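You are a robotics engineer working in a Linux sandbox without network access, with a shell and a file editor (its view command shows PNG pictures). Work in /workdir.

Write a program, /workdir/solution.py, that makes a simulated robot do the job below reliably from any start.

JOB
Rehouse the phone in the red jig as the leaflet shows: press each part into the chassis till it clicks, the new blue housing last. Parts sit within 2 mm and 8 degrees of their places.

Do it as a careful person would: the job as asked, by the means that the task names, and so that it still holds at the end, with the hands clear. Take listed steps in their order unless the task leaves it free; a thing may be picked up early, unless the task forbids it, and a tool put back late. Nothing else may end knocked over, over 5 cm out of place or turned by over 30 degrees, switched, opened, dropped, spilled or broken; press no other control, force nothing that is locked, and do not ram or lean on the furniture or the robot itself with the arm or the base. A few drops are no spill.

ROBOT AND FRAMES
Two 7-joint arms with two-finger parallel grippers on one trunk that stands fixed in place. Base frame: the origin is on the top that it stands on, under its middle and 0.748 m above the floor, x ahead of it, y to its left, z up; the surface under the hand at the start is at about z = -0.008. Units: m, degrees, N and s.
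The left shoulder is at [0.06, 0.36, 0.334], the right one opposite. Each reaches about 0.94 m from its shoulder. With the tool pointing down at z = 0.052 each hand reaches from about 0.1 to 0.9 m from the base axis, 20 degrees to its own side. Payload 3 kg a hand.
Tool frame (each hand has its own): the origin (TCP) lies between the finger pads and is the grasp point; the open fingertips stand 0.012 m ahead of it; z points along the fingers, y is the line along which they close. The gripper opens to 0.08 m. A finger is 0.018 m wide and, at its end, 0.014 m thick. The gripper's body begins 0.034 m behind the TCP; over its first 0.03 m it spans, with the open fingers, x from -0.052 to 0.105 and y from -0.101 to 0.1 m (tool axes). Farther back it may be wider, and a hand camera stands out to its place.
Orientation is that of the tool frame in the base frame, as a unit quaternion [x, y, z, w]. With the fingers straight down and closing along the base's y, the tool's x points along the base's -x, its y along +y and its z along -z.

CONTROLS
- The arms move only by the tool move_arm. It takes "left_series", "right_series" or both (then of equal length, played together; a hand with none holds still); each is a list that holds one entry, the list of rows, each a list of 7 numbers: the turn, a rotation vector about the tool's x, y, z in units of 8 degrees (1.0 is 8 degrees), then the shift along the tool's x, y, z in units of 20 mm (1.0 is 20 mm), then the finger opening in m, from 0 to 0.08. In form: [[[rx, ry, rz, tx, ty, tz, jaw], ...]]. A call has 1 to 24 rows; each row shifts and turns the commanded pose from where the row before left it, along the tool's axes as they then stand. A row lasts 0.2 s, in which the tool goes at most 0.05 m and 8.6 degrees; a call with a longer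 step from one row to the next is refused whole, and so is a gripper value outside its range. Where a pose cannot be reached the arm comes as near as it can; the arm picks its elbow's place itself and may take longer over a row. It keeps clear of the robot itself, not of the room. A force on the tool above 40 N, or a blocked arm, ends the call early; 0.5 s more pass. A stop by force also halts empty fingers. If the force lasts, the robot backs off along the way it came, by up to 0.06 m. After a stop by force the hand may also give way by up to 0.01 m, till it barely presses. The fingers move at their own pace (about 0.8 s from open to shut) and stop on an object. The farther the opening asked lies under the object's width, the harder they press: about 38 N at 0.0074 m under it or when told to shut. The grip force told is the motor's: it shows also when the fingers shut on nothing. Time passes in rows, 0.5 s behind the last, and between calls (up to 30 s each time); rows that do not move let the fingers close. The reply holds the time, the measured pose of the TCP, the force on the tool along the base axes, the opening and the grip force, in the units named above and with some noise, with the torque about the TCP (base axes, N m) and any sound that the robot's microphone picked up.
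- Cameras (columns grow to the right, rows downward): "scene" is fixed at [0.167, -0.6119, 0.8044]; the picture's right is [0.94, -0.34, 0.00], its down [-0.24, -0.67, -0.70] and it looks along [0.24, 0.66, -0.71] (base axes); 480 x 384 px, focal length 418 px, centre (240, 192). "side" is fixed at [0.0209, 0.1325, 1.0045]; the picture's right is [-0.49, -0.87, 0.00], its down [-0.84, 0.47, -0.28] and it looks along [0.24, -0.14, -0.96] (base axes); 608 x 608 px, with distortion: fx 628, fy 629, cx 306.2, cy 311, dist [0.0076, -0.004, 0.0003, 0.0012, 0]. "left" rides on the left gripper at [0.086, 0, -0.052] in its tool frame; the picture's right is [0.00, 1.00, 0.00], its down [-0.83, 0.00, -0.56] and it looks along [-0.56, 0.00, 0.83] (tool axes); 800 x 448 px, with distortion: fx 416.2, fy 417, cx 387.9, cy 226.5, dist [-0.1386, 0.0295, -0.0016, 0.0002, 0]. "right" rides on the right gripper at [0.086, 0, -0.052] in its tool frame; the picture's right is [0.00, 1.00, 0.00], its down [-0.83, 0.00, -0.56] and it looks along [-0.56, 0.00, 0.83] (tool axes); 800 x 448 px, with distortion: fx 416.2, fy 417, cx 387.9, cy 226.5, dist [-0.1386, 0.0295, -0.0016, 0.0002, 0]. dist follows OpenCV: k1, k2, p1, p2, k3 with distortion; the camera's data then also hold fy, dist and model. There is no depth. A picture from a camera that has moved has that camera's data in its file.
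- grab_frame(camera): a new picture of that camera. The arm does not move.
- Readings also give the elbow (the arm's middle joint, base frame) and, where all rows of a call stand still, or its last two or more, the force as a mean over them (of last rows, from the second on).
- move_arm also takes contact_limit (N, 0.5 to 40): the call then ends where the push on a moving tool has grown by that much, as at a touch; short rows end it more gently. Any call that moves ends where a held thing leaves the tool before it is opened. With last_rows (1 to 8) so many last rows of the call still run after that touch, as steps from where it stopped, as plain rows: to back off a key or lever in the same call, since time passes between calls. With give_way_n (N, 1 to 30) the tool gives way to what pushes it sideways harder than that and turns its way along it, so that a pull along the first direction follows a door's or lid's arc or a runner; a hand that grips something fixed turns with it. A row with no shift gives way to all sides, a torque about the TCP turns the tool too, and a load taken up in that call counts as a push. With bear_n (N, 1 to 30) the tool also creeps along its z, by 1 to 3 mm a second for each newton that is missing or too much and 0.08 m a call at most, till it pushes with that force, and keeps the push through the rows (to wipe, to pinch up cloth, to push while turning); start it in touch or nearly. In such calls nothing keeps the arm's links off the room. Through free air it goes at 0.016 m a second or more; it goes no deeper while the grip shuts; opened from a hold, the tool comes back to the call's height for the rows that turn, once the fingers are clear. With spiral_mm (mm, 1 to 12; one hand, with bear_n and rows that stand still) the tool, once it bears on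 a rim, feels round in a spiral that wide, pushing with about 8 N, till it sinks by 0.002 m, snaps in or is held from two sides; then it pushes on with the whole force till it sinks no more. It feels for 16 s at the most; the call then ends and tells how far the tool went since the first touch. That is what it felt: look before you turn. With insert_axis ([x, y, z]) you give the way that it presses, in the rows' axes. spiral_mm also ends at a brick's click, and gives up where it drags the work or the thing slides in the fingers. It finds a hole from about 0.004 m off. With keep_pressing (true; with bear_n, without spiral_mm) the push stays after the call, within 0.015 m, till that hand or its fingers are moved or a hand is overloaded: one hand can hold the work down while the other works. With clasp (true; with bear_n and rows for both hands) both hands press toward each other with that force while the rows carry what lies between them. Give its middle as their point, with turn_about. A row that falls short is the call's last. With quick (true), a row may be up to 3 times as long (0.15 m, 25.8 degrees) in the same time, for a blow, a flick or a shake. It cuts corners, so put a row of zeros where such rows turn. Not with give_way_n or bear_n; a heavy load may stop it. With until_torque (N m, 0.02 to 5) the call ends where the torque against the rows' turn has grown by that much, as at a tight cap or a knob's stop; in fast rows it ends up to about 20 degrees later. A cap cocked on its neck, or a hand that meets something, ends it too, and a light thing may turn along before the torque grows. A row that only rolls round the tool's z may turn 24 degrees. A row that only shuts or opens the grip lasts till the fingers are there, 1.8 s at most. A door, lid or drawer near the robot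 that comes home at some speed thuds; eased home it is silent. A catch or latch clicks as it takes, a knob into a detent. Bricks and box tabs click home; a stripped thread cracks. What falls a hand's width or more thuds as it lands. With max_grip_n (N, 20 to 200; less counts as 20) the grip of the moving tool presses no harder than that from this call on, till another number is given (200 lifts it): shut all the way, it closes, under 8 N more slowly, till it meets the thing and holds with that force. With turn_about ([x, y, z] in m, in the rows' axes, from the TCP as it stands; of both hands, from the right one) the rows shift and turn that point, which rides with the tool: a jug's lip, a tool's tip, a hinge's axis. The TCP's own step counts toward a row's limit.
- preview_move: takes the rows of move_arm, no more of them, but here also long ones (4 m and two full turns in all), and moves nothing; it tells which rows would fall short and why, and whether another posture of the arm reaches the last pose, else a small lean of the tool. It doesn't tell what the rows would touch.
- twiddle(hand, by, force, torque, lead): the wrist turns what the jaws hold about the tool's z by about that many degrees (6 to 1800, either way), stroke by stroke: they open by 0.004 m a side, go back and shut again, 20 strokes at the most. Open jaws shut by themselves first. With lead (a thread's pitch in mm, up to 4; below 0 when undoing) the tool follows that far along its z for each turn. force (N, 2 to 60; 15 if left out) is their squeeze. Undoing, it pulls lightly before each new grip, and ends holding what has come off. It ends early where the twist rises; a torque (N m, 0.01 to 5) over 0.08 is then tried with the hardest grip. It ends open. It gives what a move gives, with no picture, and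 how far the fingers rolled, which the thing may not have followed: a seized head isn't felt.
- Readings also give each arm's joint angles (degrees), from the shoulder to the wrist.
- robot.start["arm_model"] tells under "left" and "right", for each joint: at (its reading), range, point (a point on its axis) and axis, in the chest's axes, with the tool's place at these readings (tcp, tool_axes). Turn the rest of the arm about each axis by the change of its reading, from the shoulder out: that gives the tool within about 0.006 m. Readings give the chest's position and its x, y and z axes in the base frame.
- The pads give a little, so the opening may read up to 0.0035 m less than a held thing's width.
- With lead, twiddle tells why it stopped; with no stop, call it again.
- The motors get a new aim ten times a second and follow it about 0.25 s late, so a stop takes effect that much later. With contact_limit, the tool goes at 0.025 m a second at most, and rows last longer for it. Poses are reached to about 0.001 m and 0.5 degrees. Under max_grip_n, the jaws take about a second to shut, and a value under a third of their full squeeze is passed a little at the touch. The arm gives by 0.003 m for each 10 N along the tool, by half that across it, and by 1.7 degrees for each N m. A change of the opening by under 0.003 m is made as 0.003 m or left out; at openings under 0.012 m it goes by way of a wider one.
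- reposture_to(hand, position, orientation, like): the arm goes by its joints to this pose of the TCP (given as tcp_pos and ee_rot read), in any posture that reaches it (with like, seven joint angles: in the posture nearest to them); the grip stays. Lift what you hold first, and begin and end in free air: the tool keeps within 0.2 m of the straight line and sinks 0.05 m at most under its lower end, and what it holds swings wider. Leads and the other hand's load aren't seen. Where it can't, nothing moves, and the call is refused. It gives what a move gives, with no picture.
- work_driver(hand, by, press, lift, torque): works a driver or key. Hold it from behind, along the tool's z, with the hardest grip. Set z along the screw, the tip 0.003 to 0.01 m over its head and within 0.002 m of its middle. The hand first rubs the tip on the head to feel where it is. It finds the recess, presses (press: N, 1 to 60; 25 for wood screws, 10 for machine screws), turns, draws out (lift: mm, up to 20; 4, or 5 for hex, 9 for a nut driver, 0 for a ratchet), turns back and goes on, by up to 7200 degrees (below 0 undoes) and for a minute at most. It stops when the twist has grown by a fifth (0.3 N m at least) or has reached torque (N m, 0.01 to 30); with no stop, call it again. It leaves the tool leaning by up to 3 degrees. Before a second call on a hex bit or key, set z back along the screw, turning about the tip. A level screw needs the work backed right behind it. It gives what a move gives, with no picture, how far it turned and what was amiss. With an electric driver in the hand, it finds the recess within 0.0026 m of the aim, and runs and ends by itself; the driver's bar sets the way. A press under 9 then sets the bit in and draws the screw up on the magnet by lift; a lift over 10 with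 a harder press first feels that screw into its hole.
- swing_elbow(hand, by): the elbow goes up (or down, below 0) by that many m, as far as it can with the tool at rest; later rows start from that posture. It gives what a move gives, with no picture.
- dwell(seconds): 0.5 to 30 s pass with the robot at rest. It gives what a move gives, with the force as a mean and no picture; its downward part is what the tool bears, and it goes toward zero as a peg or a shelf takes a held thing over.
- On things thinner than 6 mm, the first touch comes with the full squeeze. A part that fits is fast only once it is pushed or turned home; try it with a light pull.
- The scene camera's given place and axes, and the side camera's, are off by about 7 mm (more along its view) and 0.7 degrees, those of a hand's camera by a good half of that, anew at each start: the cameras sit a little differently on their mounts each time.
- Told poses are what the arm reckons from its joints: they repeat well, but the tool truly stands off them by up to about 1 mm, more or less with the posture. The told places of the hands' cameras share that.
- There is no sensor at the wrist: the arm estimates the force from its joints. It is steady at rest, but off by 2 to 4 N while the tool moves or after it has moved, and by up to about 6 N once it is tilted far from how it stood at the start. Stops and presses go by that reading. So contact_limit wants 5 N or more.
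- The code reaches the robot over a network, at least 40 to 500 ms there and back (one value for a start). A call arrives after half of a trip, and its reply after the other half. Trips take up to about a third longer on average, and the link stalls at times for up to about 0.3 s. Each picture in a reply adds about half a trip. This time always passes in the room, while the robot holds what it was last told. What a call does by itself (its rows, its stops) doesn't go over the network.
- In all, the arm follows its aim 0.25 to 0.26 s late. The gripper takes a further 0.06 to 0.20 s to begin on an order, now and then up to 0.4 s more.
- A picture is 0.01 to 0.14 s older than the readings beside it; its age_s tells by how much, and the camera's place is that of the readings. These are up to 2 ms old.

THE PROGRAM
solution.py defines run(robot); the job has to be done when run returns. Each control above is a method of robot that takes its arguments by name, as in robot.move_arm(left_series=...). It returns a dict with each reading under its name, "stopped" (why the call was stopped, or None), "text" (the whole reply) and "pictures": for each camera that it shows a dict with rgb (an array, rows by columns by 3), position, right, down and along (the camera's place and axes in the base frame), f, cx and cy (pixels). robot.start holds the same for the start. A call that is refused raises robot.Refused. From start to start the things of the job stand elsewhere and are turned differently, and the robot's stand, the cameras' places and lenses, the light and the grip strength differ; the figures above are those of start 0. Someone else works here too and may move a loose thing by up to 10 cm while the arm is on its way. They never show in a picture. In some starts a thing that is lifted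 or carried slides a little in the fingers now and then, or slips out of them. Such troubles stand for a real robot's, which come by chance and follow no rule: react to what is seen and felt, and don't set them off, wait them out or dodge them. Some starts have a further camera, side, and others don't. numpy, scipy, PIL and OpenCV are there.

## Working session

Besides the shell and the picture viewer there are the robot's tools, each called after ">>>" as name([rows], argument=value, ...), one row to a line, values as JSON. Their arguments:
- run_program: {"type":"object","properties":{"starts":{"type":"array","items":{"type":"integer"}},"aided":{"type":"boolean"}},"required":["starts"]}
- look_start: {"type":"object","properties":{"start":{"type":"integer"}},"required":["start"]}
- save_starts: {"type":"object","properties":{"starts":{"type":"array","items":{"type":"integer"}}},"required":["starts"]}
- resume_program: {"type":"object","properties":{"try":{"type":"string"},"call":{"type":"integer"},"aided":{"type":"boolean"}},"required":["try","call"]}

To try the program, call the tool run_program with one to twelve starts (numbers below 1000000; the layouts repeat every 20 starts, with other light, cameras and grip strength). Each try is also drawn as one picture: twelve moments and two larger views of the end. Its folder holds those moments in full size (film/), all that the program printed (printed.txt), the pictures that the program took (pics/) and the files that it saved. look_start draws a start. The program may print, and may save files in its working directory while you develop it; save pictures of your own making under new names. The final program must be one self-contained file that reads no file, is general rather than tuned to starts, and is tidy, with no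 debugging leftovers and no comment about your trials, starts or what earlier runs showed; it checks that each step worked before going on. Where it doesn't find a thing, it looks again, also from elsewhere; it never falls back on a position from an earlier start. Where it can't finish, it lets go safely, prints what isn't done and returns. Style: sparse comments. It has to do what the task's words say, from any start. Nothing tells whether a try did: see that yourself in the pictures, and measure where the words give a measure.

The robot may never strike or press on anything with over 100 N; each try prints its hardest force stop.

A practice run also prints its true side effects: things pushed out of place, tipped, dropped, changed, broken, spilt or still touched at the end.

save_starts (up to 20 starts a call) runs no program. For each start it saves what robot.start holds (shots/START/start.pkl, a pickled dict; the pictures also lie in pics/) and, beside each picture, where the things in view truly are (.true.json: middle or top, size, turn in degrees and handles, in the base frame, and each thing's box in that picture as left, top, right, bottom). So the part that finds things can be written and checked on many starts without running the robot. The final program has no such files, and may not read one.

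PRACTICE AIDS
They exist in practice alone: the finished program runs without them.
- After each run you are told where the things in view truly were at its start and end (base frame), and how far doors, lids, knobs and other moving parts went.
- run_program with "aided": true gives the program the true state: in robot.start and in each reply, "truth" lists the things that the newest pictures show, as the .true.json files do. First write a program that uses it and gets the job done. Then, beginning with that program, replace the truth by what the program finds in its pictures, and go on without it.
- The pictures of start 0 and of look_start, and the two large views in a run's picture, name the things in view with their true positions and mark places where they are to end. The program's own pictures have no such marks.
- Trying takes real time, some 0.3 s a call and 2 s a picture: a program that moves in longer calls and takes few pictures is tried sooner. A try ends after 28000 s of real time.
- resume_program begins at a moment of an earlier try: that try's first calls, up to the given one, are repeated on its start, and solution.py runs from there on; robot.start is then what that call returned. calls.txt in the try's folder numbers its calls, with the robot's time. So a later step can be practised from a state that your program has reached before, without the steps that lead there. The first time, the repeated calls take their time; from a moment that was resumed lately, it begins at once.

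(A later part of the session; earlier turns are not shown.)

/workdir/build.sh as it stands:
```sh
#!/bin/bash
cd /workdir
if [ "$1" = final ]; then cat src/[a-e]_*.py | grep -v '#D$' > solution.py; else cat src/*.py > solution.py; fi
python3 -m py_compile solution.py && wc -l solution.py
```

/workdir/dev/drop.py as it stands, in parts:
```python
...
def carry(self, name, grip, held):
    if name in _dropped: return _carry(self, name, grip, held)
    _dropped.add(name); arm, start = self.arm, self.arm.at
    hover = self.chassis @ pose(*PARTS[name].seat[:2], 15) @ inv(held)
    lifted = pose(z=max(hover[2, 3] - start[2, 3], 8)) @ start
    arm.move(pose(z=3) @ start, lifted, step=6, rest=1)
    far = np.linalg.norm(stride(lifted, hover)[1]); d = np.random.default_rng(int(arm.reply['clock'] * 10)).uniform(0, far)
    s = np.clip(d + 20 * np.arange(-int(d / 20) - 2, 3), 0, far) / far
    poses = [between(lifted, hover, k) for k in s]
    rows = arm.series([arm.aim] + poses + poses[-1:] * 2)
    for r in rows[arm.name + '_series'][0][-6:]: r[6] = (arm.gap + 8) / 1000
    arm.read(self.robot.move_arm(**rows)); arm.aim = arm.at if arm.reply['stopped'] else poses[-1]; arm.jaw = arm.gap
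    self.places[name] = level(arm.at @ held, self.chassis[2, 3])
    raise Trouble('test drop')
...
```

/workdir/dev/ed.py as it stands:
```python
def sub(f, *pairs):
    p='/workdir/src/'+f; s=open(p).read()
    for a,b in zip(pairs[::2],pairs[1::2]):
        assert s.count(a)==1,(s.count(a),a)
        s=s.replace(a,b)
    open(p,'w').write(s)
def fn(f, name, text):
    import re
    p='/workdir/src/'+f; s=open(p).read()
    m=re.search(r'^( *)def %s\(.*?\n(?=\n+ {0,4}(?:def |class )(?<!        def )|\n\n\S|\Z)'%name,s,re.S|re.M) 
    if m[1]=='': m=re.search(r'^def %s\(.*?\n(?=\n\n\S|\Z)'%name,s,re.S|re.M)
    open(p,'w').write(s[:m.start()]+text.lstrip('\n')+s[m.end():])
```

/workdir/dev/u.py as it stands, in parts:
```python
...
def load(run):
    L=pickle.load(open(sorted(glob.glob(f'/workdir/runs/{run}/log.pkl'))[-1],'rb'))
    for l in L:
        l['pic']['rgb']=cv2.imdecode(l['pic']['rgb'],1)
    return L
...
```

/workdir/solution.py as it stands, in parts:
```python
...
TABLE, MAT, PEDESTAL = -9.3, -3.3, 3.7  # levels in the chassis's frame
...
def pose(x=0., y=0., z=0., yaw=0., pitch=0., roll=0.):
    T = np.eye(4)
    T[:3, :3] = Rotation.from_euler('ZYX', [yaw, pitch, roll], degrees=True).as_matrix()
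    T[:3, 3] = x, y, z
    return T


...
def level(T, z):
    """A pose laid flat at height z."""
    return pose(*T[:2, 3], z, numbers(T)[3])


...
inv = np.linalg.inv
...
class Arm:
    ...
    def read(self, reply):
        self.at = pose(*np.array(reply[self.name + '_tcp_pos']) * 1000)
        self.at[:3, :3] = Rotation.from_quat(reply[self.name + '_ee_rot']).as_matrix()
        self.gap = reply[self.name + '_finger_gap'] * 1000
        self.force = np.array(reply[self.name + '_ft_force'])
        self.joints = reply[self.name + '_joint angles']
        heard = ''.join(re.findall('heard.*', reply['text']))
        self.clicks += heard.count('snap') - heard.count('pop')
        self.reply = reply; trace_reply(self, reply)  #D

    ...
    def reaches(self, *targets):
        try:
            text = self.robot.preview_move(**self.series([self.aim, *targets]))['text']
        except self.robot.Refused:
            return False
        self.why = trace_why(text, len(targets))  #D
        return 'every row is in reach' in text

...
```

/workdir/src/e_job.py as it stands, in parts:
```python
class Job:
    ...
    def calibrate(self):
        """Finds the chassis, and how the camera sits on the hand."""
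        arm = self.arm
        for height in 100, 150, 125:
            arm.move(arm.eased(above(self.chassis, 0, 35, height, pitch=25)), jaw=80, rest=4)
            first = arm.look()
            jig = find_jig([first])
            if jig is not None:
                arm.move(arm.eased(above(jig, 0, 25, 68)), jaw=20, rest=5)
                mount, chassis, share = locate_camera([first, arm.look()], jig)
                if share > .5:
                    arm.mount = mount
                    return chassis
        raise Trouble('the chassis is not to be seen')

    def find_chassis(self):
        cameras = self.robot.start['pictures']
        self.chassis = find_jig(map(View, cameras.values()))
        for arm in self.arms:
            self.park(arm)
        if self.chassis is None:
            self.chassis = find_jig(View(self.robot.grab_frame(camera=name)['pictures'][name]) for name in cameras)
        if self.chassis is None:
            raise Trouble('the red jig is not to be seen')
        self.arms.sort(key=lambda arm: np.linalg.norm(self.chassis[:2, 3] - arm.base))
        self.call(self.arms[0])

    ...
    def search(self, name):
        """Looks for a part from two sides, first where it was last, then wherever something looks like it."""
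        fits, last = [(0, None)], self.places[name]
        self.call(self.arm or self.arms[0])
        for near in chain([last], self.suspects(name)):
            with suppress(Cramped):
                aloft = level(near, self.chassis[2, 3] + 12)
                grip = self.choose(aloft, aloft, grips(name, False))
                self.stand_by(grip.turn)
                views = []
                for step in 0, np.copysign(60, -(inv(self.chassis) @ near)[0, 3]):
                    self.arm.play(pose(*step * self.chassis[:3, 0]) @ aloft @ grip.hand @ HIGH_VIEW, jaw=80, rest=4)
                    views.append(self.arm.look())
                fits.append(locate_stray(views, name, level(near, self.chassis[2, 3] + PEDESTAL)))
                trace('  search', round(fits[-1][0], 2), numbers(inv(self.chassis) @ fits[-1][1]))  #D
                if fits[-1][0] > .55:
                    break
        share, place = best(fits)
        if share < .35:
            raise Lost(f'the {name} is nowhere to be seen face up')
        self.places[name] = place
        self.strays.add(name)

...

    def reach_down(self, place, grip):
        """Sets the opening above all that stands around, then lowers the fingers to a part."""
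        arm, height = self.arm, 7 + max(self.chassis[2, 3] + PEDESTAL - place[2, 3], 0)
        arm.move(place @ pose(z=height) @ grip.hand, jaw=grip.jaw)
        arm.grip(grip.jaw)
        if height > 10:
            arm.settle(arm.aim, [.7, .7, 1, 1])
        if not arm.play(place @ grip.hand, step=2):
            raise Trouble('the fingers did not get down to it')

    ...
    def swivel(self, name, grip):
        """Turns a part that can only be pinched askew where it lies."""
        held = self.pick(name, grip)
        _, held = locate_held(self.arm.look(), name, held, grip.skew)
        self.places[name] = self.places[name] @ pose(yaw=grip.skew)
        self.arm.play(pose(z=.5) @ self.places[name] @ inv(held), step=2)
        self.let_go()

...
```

```bash
cd /workdir/dev; python3 - <<'E'
from ed import *
sub('e_job.py',"level(near, self.chassis[2, 3] + PEDESTAL)))","level(near, self.chassis[2, 3] + PEDESTAL), self.snapshots[name]))")
E
sed -i 's/\[0\]\[-6:\]/[0][-4:]/' drop.py
cat > mock.py <<'E'
# dry run of solution.py on a fake robot with random outcomes; reports lines never run
import pickle,sys,random,numpy as np,ast
from scipy.spatial.transform import Rotation as R
src=open('/workdir/solution.py').read(); G={}; exec(compile(src,'SOL','exec'),G); pose=G['pose']
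S=pickle.load(open('/workdir/shots/0/start.pkl','rb')); rnd=random.Random(1)
class Robot:
    class Refused(Exception): pass
    def __init__(s):
        s.start=S; s.T={}; s.gap={}
        for h in 'left','right':
            T=pose(*np.array(S[h+'_tcp_pos'])*1000); T[:3,:3]=R.from_quat(S[h+'_ee_rot']).as_matrix(); s.T[h]=T; s.gap[h]=.08
        s.M={h:np.linalg.inv(s.T[h])@G['View'](S['pictures'][h]).told for h in s.T}
    def reply(s,text=''):
        r=dict(S,text=text,stopped='x' if rnd.random()<P*.02 else None)
        for h,T in s.T.items(): r[h+'_tcp_pos']=T[:3,3]/1000; r[h+'_ee_rot']=R.from_matrix(T[:3,:3]).as_quat(); r[h+'_finger_gap']=s.gap[h]
        return r
    def move_arm(s,max_grip_n=None,**k):
        f=sys._getframe(); names=[]
        while f: names.append(f.f_code.co_name); f=f.f_back
        for n,v in k.items():
            if not n.endswith('_series'): continue
            h=n[:-7]; assert 1<=len(v[0])<=24
            for r in v[0]:
                r=np.array(r); assert np.linalg.norm(r[:3])*8<8.6 and np.linalg.norm(r[3:6])*20<50 and 0<=r[6]<=.08
                D=pose(*r[3:6]*20); D[:3,:3]=R.from_rotvec(r[:3]*8,degrees=True).as_matrix(); s.T[h]=s.T[h]@D
                s.gap[h]=r[6]+(.007 if {'pick','carry','lay','swivel','turn_over'}&set(names) and not {'let_go','reach_down'}&set(names) and rnd.random()>P*.05 else 0)
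        return s.reply('heard: snap' if 'press' in names and rnd.random()<.1 else 'heard: pop' if 'press' in names and rnd.random()<.02*P else '')
    def preview_move(s,**k): return dict(text='every row is in reach' if rnd.random()>.3*P else 'no')
    def swing_elbow(s,**k): return s.reply()
    def grab_frame(s,camera):
        p=dict(S['pictures'][camera])
        if camera in s.T: C=s.T[camera]@s.M[camera]; p.update(position=C[:3,3]/1000,right=C[:3,0],down=C[:3,1],along=C[:3,2])
        return dict(pictures={camera:p})
def stub(name,f,n=2):
    real=G[name]; c=[0]
    def g(*a,**k):
        key=sys._getframe(1).f_lineno
        if key not in c: c.append(key); real(*a,**k)
        return f(*a,**k)
    G[name]=g
CH=pose(287,1,2,-90)
stub('find_jig',lambda v:CH if rnd.random()>.3*P else None); stub('locate_camera',lambda v,j:(np.eye(4),CH,.9))
stub('patches',lambda v,c,z:[(CH@pose(-160,0,-3),145,160),(CH@pose(190,0,-3),170,185)]); stub('relief',lambda a,b:np.array([[600.,0,100]]*40))
stub('spot',lambda v,n,g,r,*a,**k:(rnd.uniform(.3,1),g@pose(*[rnd.uniform(-r,r)/2 for _ in 'xy'])))
stub('locate',lambda v,m,g,*a:(.9 if rnd.random()>.15*P else .1,g)); stub('locate_held',lambda v,n,h,s=0:(.9,h))
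stub('locate_stray',lambda v,n,g,*a:(rnd.uniform(.2,1),CH@pose(rnd.uniform(-75,-55),0,-9.3,rnd.uniform(-30,30))))
exec(open('/workdir/dev/mock_more.py').read())
hit=set()
def tr(f,e,a):
    if f.f_code.co_filename!='SOL': return None
    hit.add(f.f_lineno); return tr
import os; os.chdir('/tmp'); sys.settrace(tr)
for P in [0]+[1]*int(sys.argv[1]): G['run'](Robot())
sys.settrace(None); lines=src.split('\n')
for fn in ast.walk(ast.parse(src)):
    if isinstance(fn,ast.FunctionDef):
        m=sorted({n.lineno for n in ast.walk(fn) if isinstance(n,ast.stmt) and n is not fn and n.lineno not in hit and not lines[n.lineno-1].strip().startswith('"""') and '#D' not in lines[n.lineno-1]})
        if m: print('not run:',fn.name,len(m),lines[m[0]-1].strip()[:70])
E
touch mock_more.py; cd ..; ./build.sh; time python3 dev/mock.py 3
```

```text
1090 solution.py
Stopped (housing: there is no room to grip it). Not in place: housing
Stopped (link strip: it is not where it was). Not in place: link strip, battery, shield, housing
Stopped (link strip: it is not where it was). Not in place: link strip, battery, shield, housing[ERROR:0@14.757] global loadsave.cpp:1669 imencodeWithMetadata imencode(): can't encode data: OpenCV(4.12.0) /io/opencv/modules/imgcodecs/src/grfmt_base.cpp:215: error: (-10:Unknown error code -10) Raw image encoder error: Maximum supported image dimension is 65500 pixels in function 'throwOnError'

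[ERROR:0@14.757] global loadsave.cpp:1669 imencodeWithMetadata imencode(): can't encode data: OpenCV(4.12.0) /io/opencv/modules/imgcodecs/src/grfmt_base.cpp:215: error: (-10:Unknown error code -10) Raw image encoder error: Maximum supported image dimension is 65500 pixels in function 'throwOnError'

[ERROR:0@14.757] global loadsave.cpp:1669 imencodeWithMetadata imencode(): can't encode data: OpenCV(4.12.0) /io/opencv/modules/imgcodecs/src/grfmt_base.cpp:215: error: (-10:Unknown error code -10) Raw image encoder error: Maximum supported image dimension is 65500 pixels in function 'throwOnError'

[ERROR:0@14.757] global loadsave.cpp:1669 imencodeWithMetadata imencode(): can't encode data: OpenCV(4.12.0) /io/opencv/modules/imgcodecs/src/grfmt_base.cpp:215: error: (-10:Unknown error code -10) Raw image encoder error: Maximum supported image dimension is 65500 pixels in function 'throwOnError'

[ERROR:0@14.757] global loadsave.cpp:1669 imencodeWithMetadata imencode(): can't encode data: OpenCV(4.12.0) /io/opencv/modules/imgcodecs/src/grfmt_base.cpp:215: error: (-10:Unknown error code -10) Raw image encoder error: Maximum supported image dimension is 65500 pixels in function 'throwOnError'

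[ERROR:0@14.757] global loadsave.cpp:1669 imencodeWithMetadata imencode(): can't encode data: OpenCV(4.12.0) /io/opencv/modules/imgcodecs/src/grfmt_base.cpp:215: error: (-10:Unknown error code -10) Raw image encoder error: Maximum supported image dimension is 65500 pixels in function 'throwOnError'

[ERROR:0@14.757] global loadsave.cpp:1669 imencodeWithMetadata imencode(): can't encode data: OpenCV(4.12.0) /io/opencv/modules/imgcodecs/src/grfmt_base.cpp:215: error: (-10:Unknown error code -10) Raw image encoder error: Maximum supported image dimension is 65500 pixels in function 'throwOnError'

[ERROR:0@14.757] global loadsave.cpp:1669 imencodeWithMetadata imencode(): can't encode data: OpenCV(4.12.0) /io/opencv/modules/imgcodecs/src/grfmt_base.cpp:215: error: (-10:Unknown error code -10) Raw image encoder error: Maximum supported image dimension is 65500 pixels in function 'throwOnError'

[ERROR:0@14.757] global loadsave.cpp:1669 imencodeWithMetadata imencode(): can't encode data: OpenCV(4.12.0) /io/opencv/modules/imgcodecs/src/grfmt_base.cpp:215: error: (-10:Unknown error code -10) Raw image encoder error: Maximum supported image dimension is 65500 pixels in function 'throwOnError'

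[ERROR:0@14.757] global loadsave.cpp:1669 imencodeWithMetadata imencode(): can't encode data: OpenCV(4.12.0) /io/opencv/modules/imgcodecs/src/grfmt_base.cpp:215: error: (-10:Unknown error code -10) Raw image encoder error: Maximum supported image dimension is 65500 pixels in function 'throwOnError'

[ERROR:0@14.757] global loadsave.cpp:1669 imencodeWithMetadata imencode(): can't encode data: OpenCV(4.12.0) /io/opencv/modules/imgcodecs/src/grfmt_base.cpp:215: error: (-10:Unknown error code -10) Raw image encoder error: Maximum supported image dimension is 65500 pixels in function 'throwOnError'

[ERROR:0@14.757] global loadsave.cpp:1669 imencodeWithMetadata imencode(): can't encode data: OpenCV(4.12.0) /io/opencv/modules/imgcodecs/src/grfmt_base.cpp:215: error: (-10:Unknown error code -10) Raw image encoder error: Maximum supported image dimension is 65500 pixels in function 'throwOnError'

[ERROR:0@14.757] global loadsave.cpp:1669 imencodeWithMetadata imencode(): can't encode data: OpenCV(4.12.0) /io/opencv/modules/imgcodecs/src/grfmt_base.cpp:215: error: (-10:Unknown error code -10) Raw image encoder error: Maximum supported image dimension is 65500 pixels in function 'throwOnError'

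[ERROR:0@14.757] global loadsave.cpp:1669 imencodeWithMetadata imencode(): can't encode data: OpenCV(4.12.0) /io/opencv/modules/imgcodecs/src/grfmt_base.cpp:215: error: (-10:Unknown error code -10) Raw image encoder error: Maximum supported image dimension is 65500 pixels in function 'throwOnError'

[ERROR:0@14.757] global loadsave.cpp:1669 imencodeWithMetadata imencode(): can't encode data: OpenCV(4.12.0) /io/opencv/modules/imgcodecs/src/grfmt_base.cpp:215: error: (-10:Unknown error code -10) Raw image encoder error: Maximum supported image dimension is 65500 pixels in function 'throwOnError'

[ERROR:0@14.757] global loadsave.cpp:1669 imencodeWithMetadata imencode(): can't encode data: OpenCV(4.12.0) /io/opencv/modules/imgcodecs/src/grfmt_base.cpp:215: error: (-10:Unknown error code -10) Raw image encoder error: Maximum supported image dimension is 65500 pixels in function 'throwOnError'

[ERROR:0@14.757] global loadsave.cpp:1669 imencodeWithMetadata imencode(): can't encode data: OpenCV(4.12.0) /io/opencv/modules/imgcodecs/src/grfmt_base.cpp:215: error: (-10:Unknown error code -10) Raw image encoder error: Maximum supported image dimension is 65500 pixels in function 'throwOnError'

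[ERROR:0@14.757] global loadsave.cpp:1669 imencodeWithMetadata imencode(): can't encode data: OpenCV(4.12.0) /io/opencv/modules/imgcodecs/src/grfmt_base.cpp:215: error: (-10:Unknown error code -10) Raw image encoder error: Maximum supported image dimension is 65500 pixels in function 'throwOnError'

[ERROR:0@14.757] global loadsave.cpp:1669 imencodeWithMetadata imencode(): can't encode data: OpenCV(4.12.0) /io/opencv/modules/imgcodecs/src/grfmt_base.cpp:215: error: (-10:Unknown error code -10) Raw image encoder error: Maximum supported image dimension is 65500 pixels in function 'throwOnError'

[ERROR:0@14.757] global loadsave.cpp:1669 imencodeWithMetadata imencode(): can't encode data: OpenCV(4.12.0) /io/opencv/modules/imgcodecs/src/grfmt_base.cpp:215: error: (-10:Unknown error code -10) Raw image encoder error: Maximum supported image dimension is 65500 pixels in function 'throwOnError'

[ERROR:0@14.757] global loadsave.cpp:1669 imencodeWithMetadata imencode(): can't encode data: OpenCV(4.12.0) /io/opencv/modules/imgcodecs/src/grfmt_base.cpp:215: error: (-10:Unknown error code -10) Raw image encoder error: Maximum supported image dimension is 65500 pixels in function 'throwOnError'

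[ERROR:0@14.757] global loadsave.cpp:1669 imencodeWithMetadata imencode(): can't encode data: OpenCV(4.12.0) /io/opencv/modules/imgcodecs/src/grfmt_base.cpp:215: error: (-10:Unknown error code -10) Raw image encoder error: Maximum supported image dimension is 65500 pixels in function 'throwOnError'

[ERROR:0@14.757] global loadsave.cpp:1669 imencodeWithMetadata imencode(): can't encode data: OpenCV(4.12.0) /io/opencv/modules/imgcodecs/src/grfmt_base.cpp:215: error: (-10:Unknown error code -10) Raw image encoder error: Maximum supported image dimension is 65500 pixels in function 'throwOnError'

[ERROR:0@14.757] global loadsave.cpp:1669 imencodeWithMetadata imencode(): can't encode data: OpenCV(4.12.0) /io/opencv/modules/imgcodecs/src/grfmt_base.cpp:215: error: (-10:Unknown error code -10) Raw image encoder error: Maximum supported image dimension is 65500 pixels in function 'throwOnError'

[ERROR:0@14.757] global loadsave.cpp:1669 imencodeWithMetadata imencode(): can't encode data: OpenCV(4.12.0) /io/opencv/modules/imgcodecs/src/grfmt_base.cpp:215: error: (-10:Unknown error code -10) Raw image encoder error: Maximum supported image dimension is 65500 pixels in function 'throwOnError'

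[ERROR:0@14.757] global loadsave.cpp:1669 imencodeWithMetadata imencode(): can't encode data: OpenCV(4.12.0) /io/opencv/modules/imgcodecs/src/grfmt_base.cpp:215: error: (-10:Unknown error code -10) Raw image encoder error: Maximum supported image dimension is 65500 pixels in function 'throwOnError'

[ERROR:0@14.757] global loadsave.cpp:1669 imencodeWithMetadata imencode(): can't encode data: OpenCV(4.12.0) /io/opencv/modules/imgcodecs/src/grfmt_base.cpp:215: error: (-10:Unknown error code -10) Raw image encoder error: Maximum supported image dimension is 65500 pixels in function 'throwOnError'

[ERROR:0@14.757] global loadsave.cpp:1669 imencodeWithMetadata imencode(): can't encode data: OpenCV(4.12.0) /io/opencv/modules/imgcodecs/src/grfmt_base.cpp:215: error: (-10:Unknown error code -10) Raw image encoder error: Maximum supported image dimension is 65500 pixels in function 'throwOnError'

[ERROR:0@14.757] global loadsave.cpp:1669 imencodeWithMetadata imencode(): can't encode data: OpenCV(4.12.0) /io/opencv/modules/imgcodecs/src/grfmt_base.cpp:215: error: (-10:Unknown error code -10) Raw image encoder error: Maximum supported image dimension is 65500 pixels in function 'throwOnError'

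[ERROR:0@14.757] global loadsave.cpp:1669 imencodeWithMetadata imencode(): can't encode data: OpenCV(4.12.0) /io/opencv/modules/imgcodecs/src/grfmt_base.cpp:215: error: (-10:Unknown error code -10) Raw image encoder error: Maximum supported image dimension is 65500 pixels in function 'throwOnError'

[ERROR:0@14.757] global loadsave.cpp:1669 imencodeWithMetadata imencode(): can't encode data: OpenCV(4.12.0) /io/opencv/modules/imgcodecs/src/grfmt_base.cpp:215: error: (-10:Unknown error code -10) Raw image encoder error: Maximum supported image dimension is 65500 pixels in function 'throwOnError'

[ERROR:0@14.757] global loadsave.cpp:1669 imencodeWithMetadata imencode(): can't encode data: OpenCV(4.12.0) /io/opencv/modules/imgcodecs/src/grfmt_base.cpp:215: error: (-10:Unknown error code -10) Raw image encoder error: Maximum supported image dimension is 65500 pixels in function 'throwOnError'

[ERROR:0@14.757] global loadsave.cpp:1669 imencodeWithMetadata imencode(): can't encode data: OpenCV(4.12.0) /io/opencv/modules/imgcodecs/src/grfmt_base.cpp:215: error: (-10:Unknown error code -10) Raw image encoder error: Maximum supported image dimension is 65500 pixels in function 'throwOnError'

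[ERROR:0@14.757] global loadsave.cpp:1669 imencodeWithMetadata imencode(): can't encode data: OpenCV(4.12.0) /io/opencv/modules/imgcodecs/src/grfmt_base.cpp:215: error: (-10:Unknown error code -10) Raw image encoder error: Maximum supported image dimension is 65500 pixels in function 'throwOnError'

[ERROR:0@14.757] global loadsave.cpp:1669 imencodeWithMetadata imencode(): can't encode data: OpenCV(4.12.0) /io/opencv/modules/imgcodecs/src/grfmt_base.cpp:215: error: (-10:Unknown error code -10) Raw image encoder error: Maximum supported image dimension is 65500 pixels in function 'throwOnError'

[ERROR:0@14.757] global loadsave.cpp:1669 imencodeWithMetadata imencode(): can't encode data: OpenCV(4.12.0) /io/opencv/modules/imgcodecs/src/grfmt_base.cpp:215: error: (-10:Unknown error code -10) Raw image encoder error: Maximum supported image dimension is 65500 pixels in function 'throwOnError'

[ERROR:0@14.757] global loadsave.cpp:1669 imencodeWithMetadata imencode(): can't encode data: OpenCV(4.12.0) /io/opencv/modules/imgcodecs/src/grfmt_base.cpp:215: error: (-10:Unknown error code -10) Raw image encoder error: Maximum supported image dimension is 65500 pixels in function 'throwOnError'

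[ERROR:0@14.757] global loadsave.cpp:1669 imencodeWithMetadata imencode(): can't encode data: OpenCV(4.12.0) /io/opencv/modules/imgcodecs/src/grfmt_base.cpp:215: error: (-10:Unknown error code -10) Raw image encoder error: Maximum supported image dimension is 65500 pixels in function 'throwOnError'

[ERROR:0@14.757] global loadsave.cpp:1669 imencodeWithMetadata imencode(): can't encode data: OpenCV(4.12.0) /io/opencv/modules/imgcodecs/src/grfmt_base.cpp:215: error: (-10:Unknown error code -10) Raw image encoder error: Maximum supported image dimension is 65500 pixels in function 'throwOnError'

[ERROR:0@14.757] global loadsave.cpp:1669 imencodeWithMetadata imencode(): can't encode data: OpenCV(4.12.0) /io/opencv/modules/imgcodecs/src/grfmt_base.cpp:215: error: (-10:Unknown error code -10) Raw image encoder error: Maximum supported image dimension is 65500 pixels in function 'throwOnError'

[ERROR:0@14.757] global loadsave.cpp:1669 imencodeWithMetadata imencode(): can't encode data: OpenCV(4.12.0) /io/opencv/modules/imgcodecs/src/grfmt_base.cpp:215: error: (-10:Unknown error code -10) Raw image encoder error: Maximum supported image dimension is 65500 pixels in function 'throwOnError'

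[ERROR:0@14.757] global loadsave.cpp:1669 imencodeWithMetadata imencode(): can't encode data: OpenCV(4.12.0) /io/opencv/modules/imgcodecs/src/grfmt_base.cpp:215: error: (-10:Unknown error code -10) Raw image encoder error: Maximum supported image dimension is 65500 pixels in function 'throwOnError'

[ERROR:0@14.757] global loadsave.cpp:1669 imencodeWithMetadata imencode(): can't encode data: OpenCV(4.12.0) /io/opencv/modules/imgcodecs/src/grfmt_base.cpp:215: error: (-10:Unknown error code -10) Raw image encoder error: Maximum supported image dimension is 65500 pixels in function 'throwOnError'

[ERROR:0@14.757] global loadsave.cpp:1669 imencodeWithMetadata imencode(): can't encode data: OpenCV(4.12.0) /io/opencv/modules/imgcodecs/src/grfmt_base.cpp:215: error: (-10:Unknown error code -10) Raw image encoder error: Maximum supported image dimension is 65500 pixels in function 'throwOnError'

[ERROR:0@14.757] global loadsave.cpp:1669 imencodeWithMetadata imencode(): can't encode data: OpenCV(4.12.0) /io/opencv/modules/imgcodecs/src/grfmt_base.cpp:215: error: (-10:Unknown error code -10) Raw image encoder error: Maximum supported image dimension is 65500 pixels in function 'throwOnError'

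[ERROR:0@14.757] global loadsave.cpp:1669 imencodeWithMetadata imencode(): can't encode data: OpenCV(4.12.0) /io/opencv/modules/imgcodecs/src/grfmt_base.cpp:215: error: (-10:Unknown error code -10) Raw image encoder error: Maximum supported image dimension is 65500 pixels in function 'throwOnError'

[ERROR:0@14.757] global loadsave.cpp:1669 imencodeWithMetadata imencode(): can't encode data: OpenCV(4.12.0) /io/opencv/modules/imgcodecs/src/grfmt_base.cpp:215: error: (-10:Unknown error code -10) Raw image encoder error: Maximum supported image dimension is 65500 pixels in function 'throwOnError'

[ERROR:0@14.757] global loadsave.cpp:1669 imencodeWithMetadata imencode(): can't encode data: OpenCV(4.12.0) /io/opencv/modules/imgcodecs/src/grfmt_base.cpp:215: error: (-10:Unknown error code -10) Raw image encoder error: Maximum supported image dimension is 65500 pixels in function 'throwOnError'

[ERROR:0@14.757] global loadsave.cpp:1669 imencodeWithMetadata imencode(): can't encode data: OpenCV(4.12.0) /io/opencv/modules/imgcodecs/src/grfmt_base.cpp:215: error: (-10:Unknown error code -10) Raw image encoder error: Maximum supported image dimension is 65500 pixels in function 'throwOnError'

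[ERROR:0@14.757] global loadsave.cpp:1669 imencodeWithMetadata imencode(): can't encode data: OpenCV(4.12.0) /io/opencv/modules/imgcodecs/src/grfmt_base.cpp:215: error: (-10:Unknown error code -10) Raw image encoder error: Maximum supported image dimension is 65500 pixels in function 'throwOnError'
< truncated lines 100-239 >
...sion is 65500 pixels in function 'throwOnError'

[ERROR:0@14.758] global loadsave.cpp:1669 imencodeWithMetadata imencode(): can't encode data: OpenCV(4.12.0) /io/opencv/modules/imgcodecs/src/grfmt_base.cpp:215: error: (-10:Unknown error code -10) Raw image encoder error: Maximum supported image dimension is 65500 pixels in function 'throwOnError'

[ERROR:0@14.758] global loadsave.cpp:1669 imencodeWithMetadata imencode(): can't encode data: OpenCV(4.12.0) /io/opencv/modules/imgcodecs/src/grfmt_base.cpp:215: error: (-10:Unknown error code -10) Raw image encoder error: Maximum supported image dimension is 65500 pixels in function 'throwOnError'

[ERROR:0@14.758] global loadsave.cpp:1669 imencodeWithMetadata imencode(): can't encode data: OpenCV(4.12.0) /io/opencv/modules/imgcodecs/src/grfmt_base.cpp:215: error: (-10:Unknown error code -10) Raw image encoder error: Maximum supported image dimension is 65500 pixels in function 'throwOnError'

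[ERROR:0@14.758] global loadsave.cpp:1669 imencodeWithMetadata imencode(): can't encode data: OpenCV(4.12.0) /io/opencv/modules/imgcodecs/src/grfmt_base.cpp:215: error: (-10:Unknown error code -10) Raw image encoder error: Maximum supported image dimension is 65500 pixels in function 'throwOnError'

[ERROR:0@14.758] global loadsave.cpp:1669 imencodeWithMetadata imencode(): can't encode data: OpenCV(4.12.0) /io/opencv/modules/imgcodecs/src/grfmt_base.cpp:215: error: (-10:Unknown error code -10) Raw image encoder error: Maximum supported image dimension is 65500 pixels in function 'throwOnError'

[ERROR:0@14.758] global loadsave.cpp:1669 imencodeWithMetadata imencode(): can't encode data: OpenCV(4.12.0) /io/opencv/modules/imgcodecs/src/grfmt_base.cpp:215: error: (-10:Unknown error code -10) Raw image encoder error: Maximum supported image dimension is 65500 pixels in function 'throwOnError'

[ERROR:0@14.758] global loadsave.cpp:1669 imencodeWithMetadata imencode(): can't encode data: OpenCV(4.12.0) /io/opencv/modules/imgcodecs/src/grfmt_base.cpp:215: error: (-10:Unknown error code -10) Raw image encoder error: Maximum supported image dimension is 65500 pixels in function 'throwOnError'

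[ERROR:0@14.758] global loadsave.cpp:1669 imencodeWithMetadata imencode(): can't encode data: OpenCV(4.12.0) /io/opencv/modules/imgcodecs/src/grfmt_base.cpp:215: error: (-10:Unknown error code -10) Raw image encoder error: Maximum supported image dimension is 65500 pixels in function 'throwOnError'

[ERROR:0@14.758] global loadsave.cpp:1669 imencodeWithMetadata imencode(): can't encode data: OpenCV(4.12.0) /io/opencv/modules/imgcodecs/src/grfmt_base.cpp:215: error: (-10:Unknown error code -10) Raw image encoder error: Maximum supported image dimension is 65500 pixels in function 'throwOnError'

[ERROR:0@14.758] global loadsave.cpp:1669 imencodeWithMetadata imencode(): can't encode data: OpenCV(4.12.0) /io/opencv/modules/imgcodecs/src/grfmt_base.cpp:215: error: (-10:Unknown error code -10) Raw image encoder error: Maximum supported image dimension is 65500 pixels in function 'throwOnError'

[ERROR:0@14.758] global loadsave.cpp:1669 imencodeWithMetadata imencode(): can't encode data: OpenCV(4.12.0) /io/opencv/modules/imgcodecs/src/grfmt_base.cpp:215: error: (-10:Unknown error code -10) Raw image encoder error: Maximum supported image dimension is 65500 pixels in function 'throwOnError'

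[ERROR:0@14.758] global loadsave.cpp:1669 imencodeWithMetadata imencode(): can't encode data: OpenCV(4.12.0) /io/opencv/modules/imgcodecs/src/grfmt_base.cpp:215: error: (-10:Unknown error code -10) Raw image encoder error: Maximum supported image dimension is 65500 pixels in function 'throwOnError'

[ERROR:0@14.758] global loadsave.cpp:1669 imencodeWithMetadata imencode(): can't encode data: OpenCV(4.12.0) /io/opencv/modules/imgcodecs/src/grfmt_base.cpp:215: error: (-10:Unknown error code -10) Raw image encoder error: Maximum supported image dimension is 65500 pixels in function 'throwOnError'

[ERROR:0@14.758] global loadsave.cpp:1669 imencodeWithMetadata imencode(): can't encode data: OpenCV(4.12.0) /io/opencv/modules/imgcodecs/src/grfmt_base.cpp:215: error: (-10:Unknown error code -10) Raw image encoder error: Maximum supported image dimension is 65500 pixels in function 'throwOnError'

[ERROR:0@14.758] global loadsave.cpp:1669 imencodeWithMetadata imencode(): can't encode data: OpenCV(4.12.0) /io/opencv/modules/imgcodecs/src/grfmt_base.cpp:215: error: (-10:Unknown error code -10) Raw image encoder error: Maximum supported image dimension is 65500 pixels in function 'throwOnError'

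[ERROR:0@14.758] global loadsave.cpp:1669 imencodeWithMetadata imencode(): can't encode data: OpenCV(4.12.0) /io/opencv/modules/imgcodecs/src/grfmt_base.cpp:215: error: (-10:Unknown error code -10) Raw image encoder error: Maximum supported image dimension is 65500 pixels in function 'throwOnError'

[ERROR:0@14.758] global loadsave.cpp:1669 imencodeWithMetadata imencode(): can't encode data: OpenCV(4.12.0) /io/opencv/modules/imgcodecs/src/grfmt_base.cpp:215: error: (-10:Unknown error code -10) Raw image encoder error: Maximum supported image dimension is 65500 pixels in function 'throwOnError'

[ERROR:0@14.758] global loadsave.cpp:1669 imencodeWithMetadata imencode(): can't encode data: OpenCV(4.12.0) /io/opencv/modules/imgcodecs/src/grfmt_base.cpp:215: error: (-10:Unknown error code -10) Raw image encoder error: Maximum supported image dimension is 65500 pixels in function 'throwOnError'

[ERROR:0@14.758] global loadsave.cpp:1669 imencodeWithMetadata imencode(): can't encode data: OpenCV(4.12.0) /io/opencv/modules/imgcodecs/src/grfmt_base.cpp:215: error: (-10:Unknown error code -10) Raw image encoder error: Maximum supported image dimension is 65500 pixels in function 'throwOnError'

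[ERROR:0@14.758] global loadsave.cpp:1669 imencodeWithMetadata imencode(): can't encode data: OpenCV(4.12.0) /io/opencv/modules/imgcodecs/src/grfmt_base.cpp:215: error: (-10:Unknown error code -10) Raw image encoder error: Maximum supported image dimension is 65500 pixels in function 'throwOnError'

[ERROR:0@14.758] global loadsave.cpp:1669 imencodeWithMetadata imencode(): can't encode data: OpenCV(4.12.0) /io/opencv/modules/imgcodecs/src/grfmt_base.cpp:215: error: (-10:Unknown error code -10) Raw image encoder error: Maximum supported image dimension is 65500 pixels in function 'throwOnError'

[ERROR:0@14.758] global loadsave.cpp:1669 imencodeWithMetadata imencode(): can't encode data: OpenCV(4.12.0) /io/opencv/modules/imgcodecs/src/grfmt_base.cpp:215: error: (-10:Unknown error code -10) Raw image encoder error: Maximum supported image dimension is 65500 pixels in function 'throwOnError'

[ERROR:0@14.758] global loadsave.cpp:1669 imencodeWithMetadata imencode(): can't encode data: OpenCV(4.12.0) /io/opencv/modules/imgcodecs/src/grfmt_base.cpp:215: error: (-10:Unknown error code -10) Raw image encoder error: Maximum supported image dimension is 65500 pixels in function 'throwOnError'

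[ERROR:0@14.758] global loadsave.cpp:1669 imencodeWithMetadata imencode(): can't encode data: OpenCV(4.12.0) /io/opencv/modules/imgcodecs/src/grfmt_base.cpp:215: error: (-10:Unknown error code -10) Raw image encoder error: Maximum supported image dimension is 65500 pixels in function 'throwOnError'

[ERROR:0@14.758] global loadsave.cpp:1669 imencodeWithMetadata imencode(): can't encode data: OpenCV(4.12.0) /io/opencv/modules/imgcodecs/src/grfmt_base.cpp:215: error: (-10:Unknown error code -10) Raw image encoder error: Maximum supported image dimension is 65500 pixels in function 'throwOnError'

[ERROR:0@14.758] global loadsave.cpp:1669 imencodeWithMetadata imencode(): can't encode data: OpenCV(4.12.0) /io/opencv/modules/imgcodecs/src/grfmt_base.cpp:215: error: (-10:Unknown error code -10) Raw image encoder error: Maximum supported image dimension is 65500 pixels in function 'throwOnError'

[ERROR:0@14.758] global loadsave.cpp:1669 imencodeWithMetadata imencode(): can't encode data: OpenCV(4.12.0) /io/opencv/modules/imgcodecs/src/grfmt_base.cpp:215: error: (-10:Unknown error code -10) Raw image encoder error: Maximum supported image dimension is 65500 pixels in function 'throwOnError'

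[ERROR:0@14.758] global loadsave.cpp:1669 imencodeWithMetadata imencode(): can't encode data: OpenCV(4.12.0) /io/opencv/modules/imgcodecs/src/grfmt_base.cpp:215: error: (-10:Unknown error code -10) Raw image encoder error: Maximum supported image dimension is 65500 pixels in function 'throwOnError'

[ERROR:0@14.758] global loadsave.cpp:1669 imencodeWithMetadata imencode(): can't encode data: OpenCV(4.12.0) /io/opencv/modules/imgcodecs/src/grfmt_base.cpp:215: error: (-10:Unknown error code -10) Raw image encoder error: Maximum supported image dimension is 65500 pixels in function 'throwOnError'

[ERROR:0@14.758] global loadsave.cpp:1669 imencodeWithMetadata imencode(): can't encode data: OpenCV(4.12.0) /io/opencv/modules/imgcodecs/src/grfmt_base.cpp:215: error: (-10:Unknown error code -10) Raw image encoder error: Maximum supported image dimension is 65500 pixels in function 'throwOnError'

[ERROR:0@14.758] global loadsave.cpp:1669 imencodeWithMetadata imencode(): can't encode data: OpenCV(4.12.0) /io/opencv/modules/imgcodecs/src/grfmt_base.cpp:215: error: (-10:Unknown error code -10) Raw image encoder error: Maximum supported image dimension is 65500 pixels in function 'throwOnError'

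[ERROR:0@14.758] global loadsave.cpp:1669 imencodeWithMetadata imencode(): can't encode data: OpenCV(4.12.0) /io/opencv/modules/imgcodecs/src/grfmt_base.cpp:215: error: (-10:Unknown error code -10) Raw image encoder error: Maximum supported image dimension is 65500 pixels in function 'throwOnError'

[ERROR:0@14.758] global loadsave.cpp:1669 imencodeWithMetadata imencode(): can't encode data: OpenCV(4.12.0) /io/opencv/modules/imgcodecs/src/grfmt_base.cpp:215: error: (-10:Unknown error code -10) Raw image encoder error: Maximum supported image dimension is 65500 pixels in function 'throwOnError'

[ERROR:0@14.758] global loadsave.cpp:1669 imencodeWithMetadata imencode(): can't encode data: OpenCV(4.12.0) /io/opencv/modules/imgcodecs/src/grfmt_base.cpp:215: error: (-10:Unknown error code -10) Raw image encoder error: Maximum supported image dimension is 65500 pixels in function 'throwOnError'

[ERROR:0@14.758] global loadsave.cpp:1669 imencodeWithMetadata imencode(): can't encode data: OpenCV(4.12.0) /io/opencv/modules/imgcodecs/src/grfmt_base.cpp:215: error: (-10:Unknown error code -10) Raw image encoder error: Maximum supported image dimension is 65500 pixels in function 'throwOnError'

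[ERROR:0@14.758] global loadsave.cpp:1669 imencodeWithMetadata imencode(): can't encode data: OpenCV(4.12.0) /io/opencv/modules/imgcodecs/src/grfmt_base.cpp:215: error: (-10:Unknown error code -10) Raw image encoder error: Maximum supported image dimension is 65500 pixels in function 'throwOnError'

[ERROR:0@14.758] global loadsave.cpp:1669 imencodeWithMetadata imencode(): can't encode data: OpenCV(4.12.0) /io/opencv/modules/imgcodecs/src/grfmt_base.cpp:215: error: (-10:Unknown error code -10) Raw image encoder error: Maximum supported image dimension is 65500 pixels in function 'throwOnError'

[ERROR:0@14.758] global loadsave.cpp:1669 imencodeWithMetadata imencode(): can't encode data: OpenCV(4.12.0) /io/opencv/modules/imgcodecs/src/grfmt_base.cpp:215: error: (-10:Unknown error code -10) Raw image encoder error: Maximum supported image dimension is 65500 pixels in function 'throwOnError'

[ERROR:0@14.758] global loadsave.cpp:1669 imencodeWithMetadata imencode(): can't encode data: OpenCV(4.12.0) /io/opencv/modules/imgcodecs/src/grfmt_base.cpp:215: error: (-10:Unknown error code -10) Raw image encoder error: Maximum supported image dimension is 65500 pixels in function 'throwOnError'

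[ERROR:0@14.758] global loadsave.cpp:1669 imencodeWithMetadata imencode(): can't encode data: OpenCV(4.12.0) /io/opencv/modules/imgcodecs/src/grfmt_base.cpp:215: error: (-10:Unknown error code -10) Raw image encoder error: Maximum supported image dimension is 65500 pixels in function 'throwOnError'

[ERROR:0@14.758] global loadsave.cpp:1669 imencodeWithMetadata imencode(): can't encode data: OpenCV(4.12.0) /io/opencv/modules/imgcodecs/src/grfmt_base.cpp:215: error: (-10:Unknown error code -10) Raw image encoder error: Maximum supported image dimension is 65500 pixels in function 'throwOnError'

[ERROR:0@14.758] global loadsave.cpp:1669 imencodeWithMetadata imencode(): can't encode data: OpenCV(4.12.0) /io/opencv/modules/imgcodecs/src/grfmt_base.cpp:215: error: (-10:Unknown error code -10) Raw image encoder error: Maximum supported image dimension is 65500 pixels in function 'throwOnError'

[ERROR:0@14.758] global loadsave.cpp:1669 imencodeWithMetadata imencode(): can't encode data: OpenCV(4.12.0) /io/opencv/modules/imgcodecs/src/grfmt_base.cpp:215: error: (-10:Unknown error code -10) Raw image encoder error: Maximum supported image dimension is 65500 pixels in function 'throwOnError'

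[ERROR:0@14.758] global loadsave.cpp:1669 imencodeWithMetadata imencode(): can't encode data: OpenCV(4.12.0) /io/opencv/modules/imgcodecs/src/grfmt_base.cpp:215: error: (-10:Unknown error code -10) Raw image encoder error: Maximum supported image dimension is 65500 pixels in function 'throwOnError'

[ERROR:0@14.758] global loadsave.cpp:1669 imencodeWithMetadata imencode(): can't encode data: OpenCV(4.12.0) /io/opencv/modules/imgcodecs/src/grfmt_base.cpp:215: error: (-10:Unknown error code -10) Raw image encoder error: Maximum supported image dimension is 65500 pixels in function 'throwOnError'

[ERROR:0@14.758] global loadsave.cpp:1669 imencodeWithMetadata imencode(): can't encode data: OpenCV(4.12.0) /io/opencv/modules/imgcodecs/src/grfmt_base.cpp:215: error: (-10:Unknown error code -10) Raw image encoder error: Maximum supported image dimension is 65500 pixels in function 'throwOnError'

[ERROR:0@14.758] global loadsave.cpp:1669 imencodeWithMetadata imencode(): can't encode data: OpenCV(4.12.0) /io/opencv/modules/imgcodecs/src/grfmt_base.cpp:215: error: (-10:Unknown error code -10) Raw image encoder error: Maximum supported image dimension is 65500 pixels in function 'throwOnError'

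Traceback (most recent call last):
  File "/workdir/dev/mock.py", line 53, in <module>
    for P in [0]+[1]*int(sys.argv[1]): G['run'](Robot())
                                       ~~~~~~~~^^^^^^^^^
  File "SOL", line 1067, in run
  File "SOL", line 1084, in trace_end
cv2.error: OpenCV(4.12.0) /io/opencv/modules/imgcodecs/src/loadsave.cpp:1596: error: (-215:Assertion failed) !_img.empty() in function 'imencodeWithMetadata'


real	0m20.657s
user	0m20.744s
sys	0m0.148s
```

```bash
cd /workdir; echo "G['trace_end']=G['trace_view']=lambda *a:None" > dev/mock_more.py; python3 dev/mock.py 4 2>&1 | tail -22 | cut -c1-130; cat dev/drop.py >> solution.py
```

```text
not run: spot 1 continue
not run: patches 10 origin = pose(300, 0, z)
not run: relief 1 a, b = b, a
not run: way_out 1 raise Cramped('it is hemmed in')
not run: trace_view 1 LOG.append(dict(tag=sys._getframe(2).f_code.co_name, name=sys._getfram
not run: trace_end 2 for l in LOG: l['pic'] = dict(l['pic'], rgb=cv2.imencode('.jpg', l['pi
not run: trace_why 2 why = 'B' if 'body' in m[2] else 'O' if 'other arm' in m[2] else 'j' +
not run: edges 1 return points, np.zeros((0, 2)), np.zeros((0, 2)), np.zeros(0)
not run: move 3 free = self.play(rest=1)
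not run: raise_elbow 2 with suppress(self.robot.Refused):
not run: settle 3 bias += .4 * np.clip(miss, -1, 1)
not run: reaches 1 return False
not run: calibrate 1 raise Trouble('the chassis is not to be seen')
not run: survey 1 raise Trouble('the mats are not to be seen')
not run: search 1 raise Lost(f'the {name} is nowhere to be seen face up')
not run: sight 1 raise Trouble('it is not where it was')
not run: reach_down 1 raise Trouble('the fingers did not get down to it')
not run: swivel 5 held = self.pick(name, grip)
not run: carry 3 if arm.gap > grip.width - 4:
not run: press 1 break
not run: install 2 self.swivel(name, grip)
not run: work 1 self.press(other)
```

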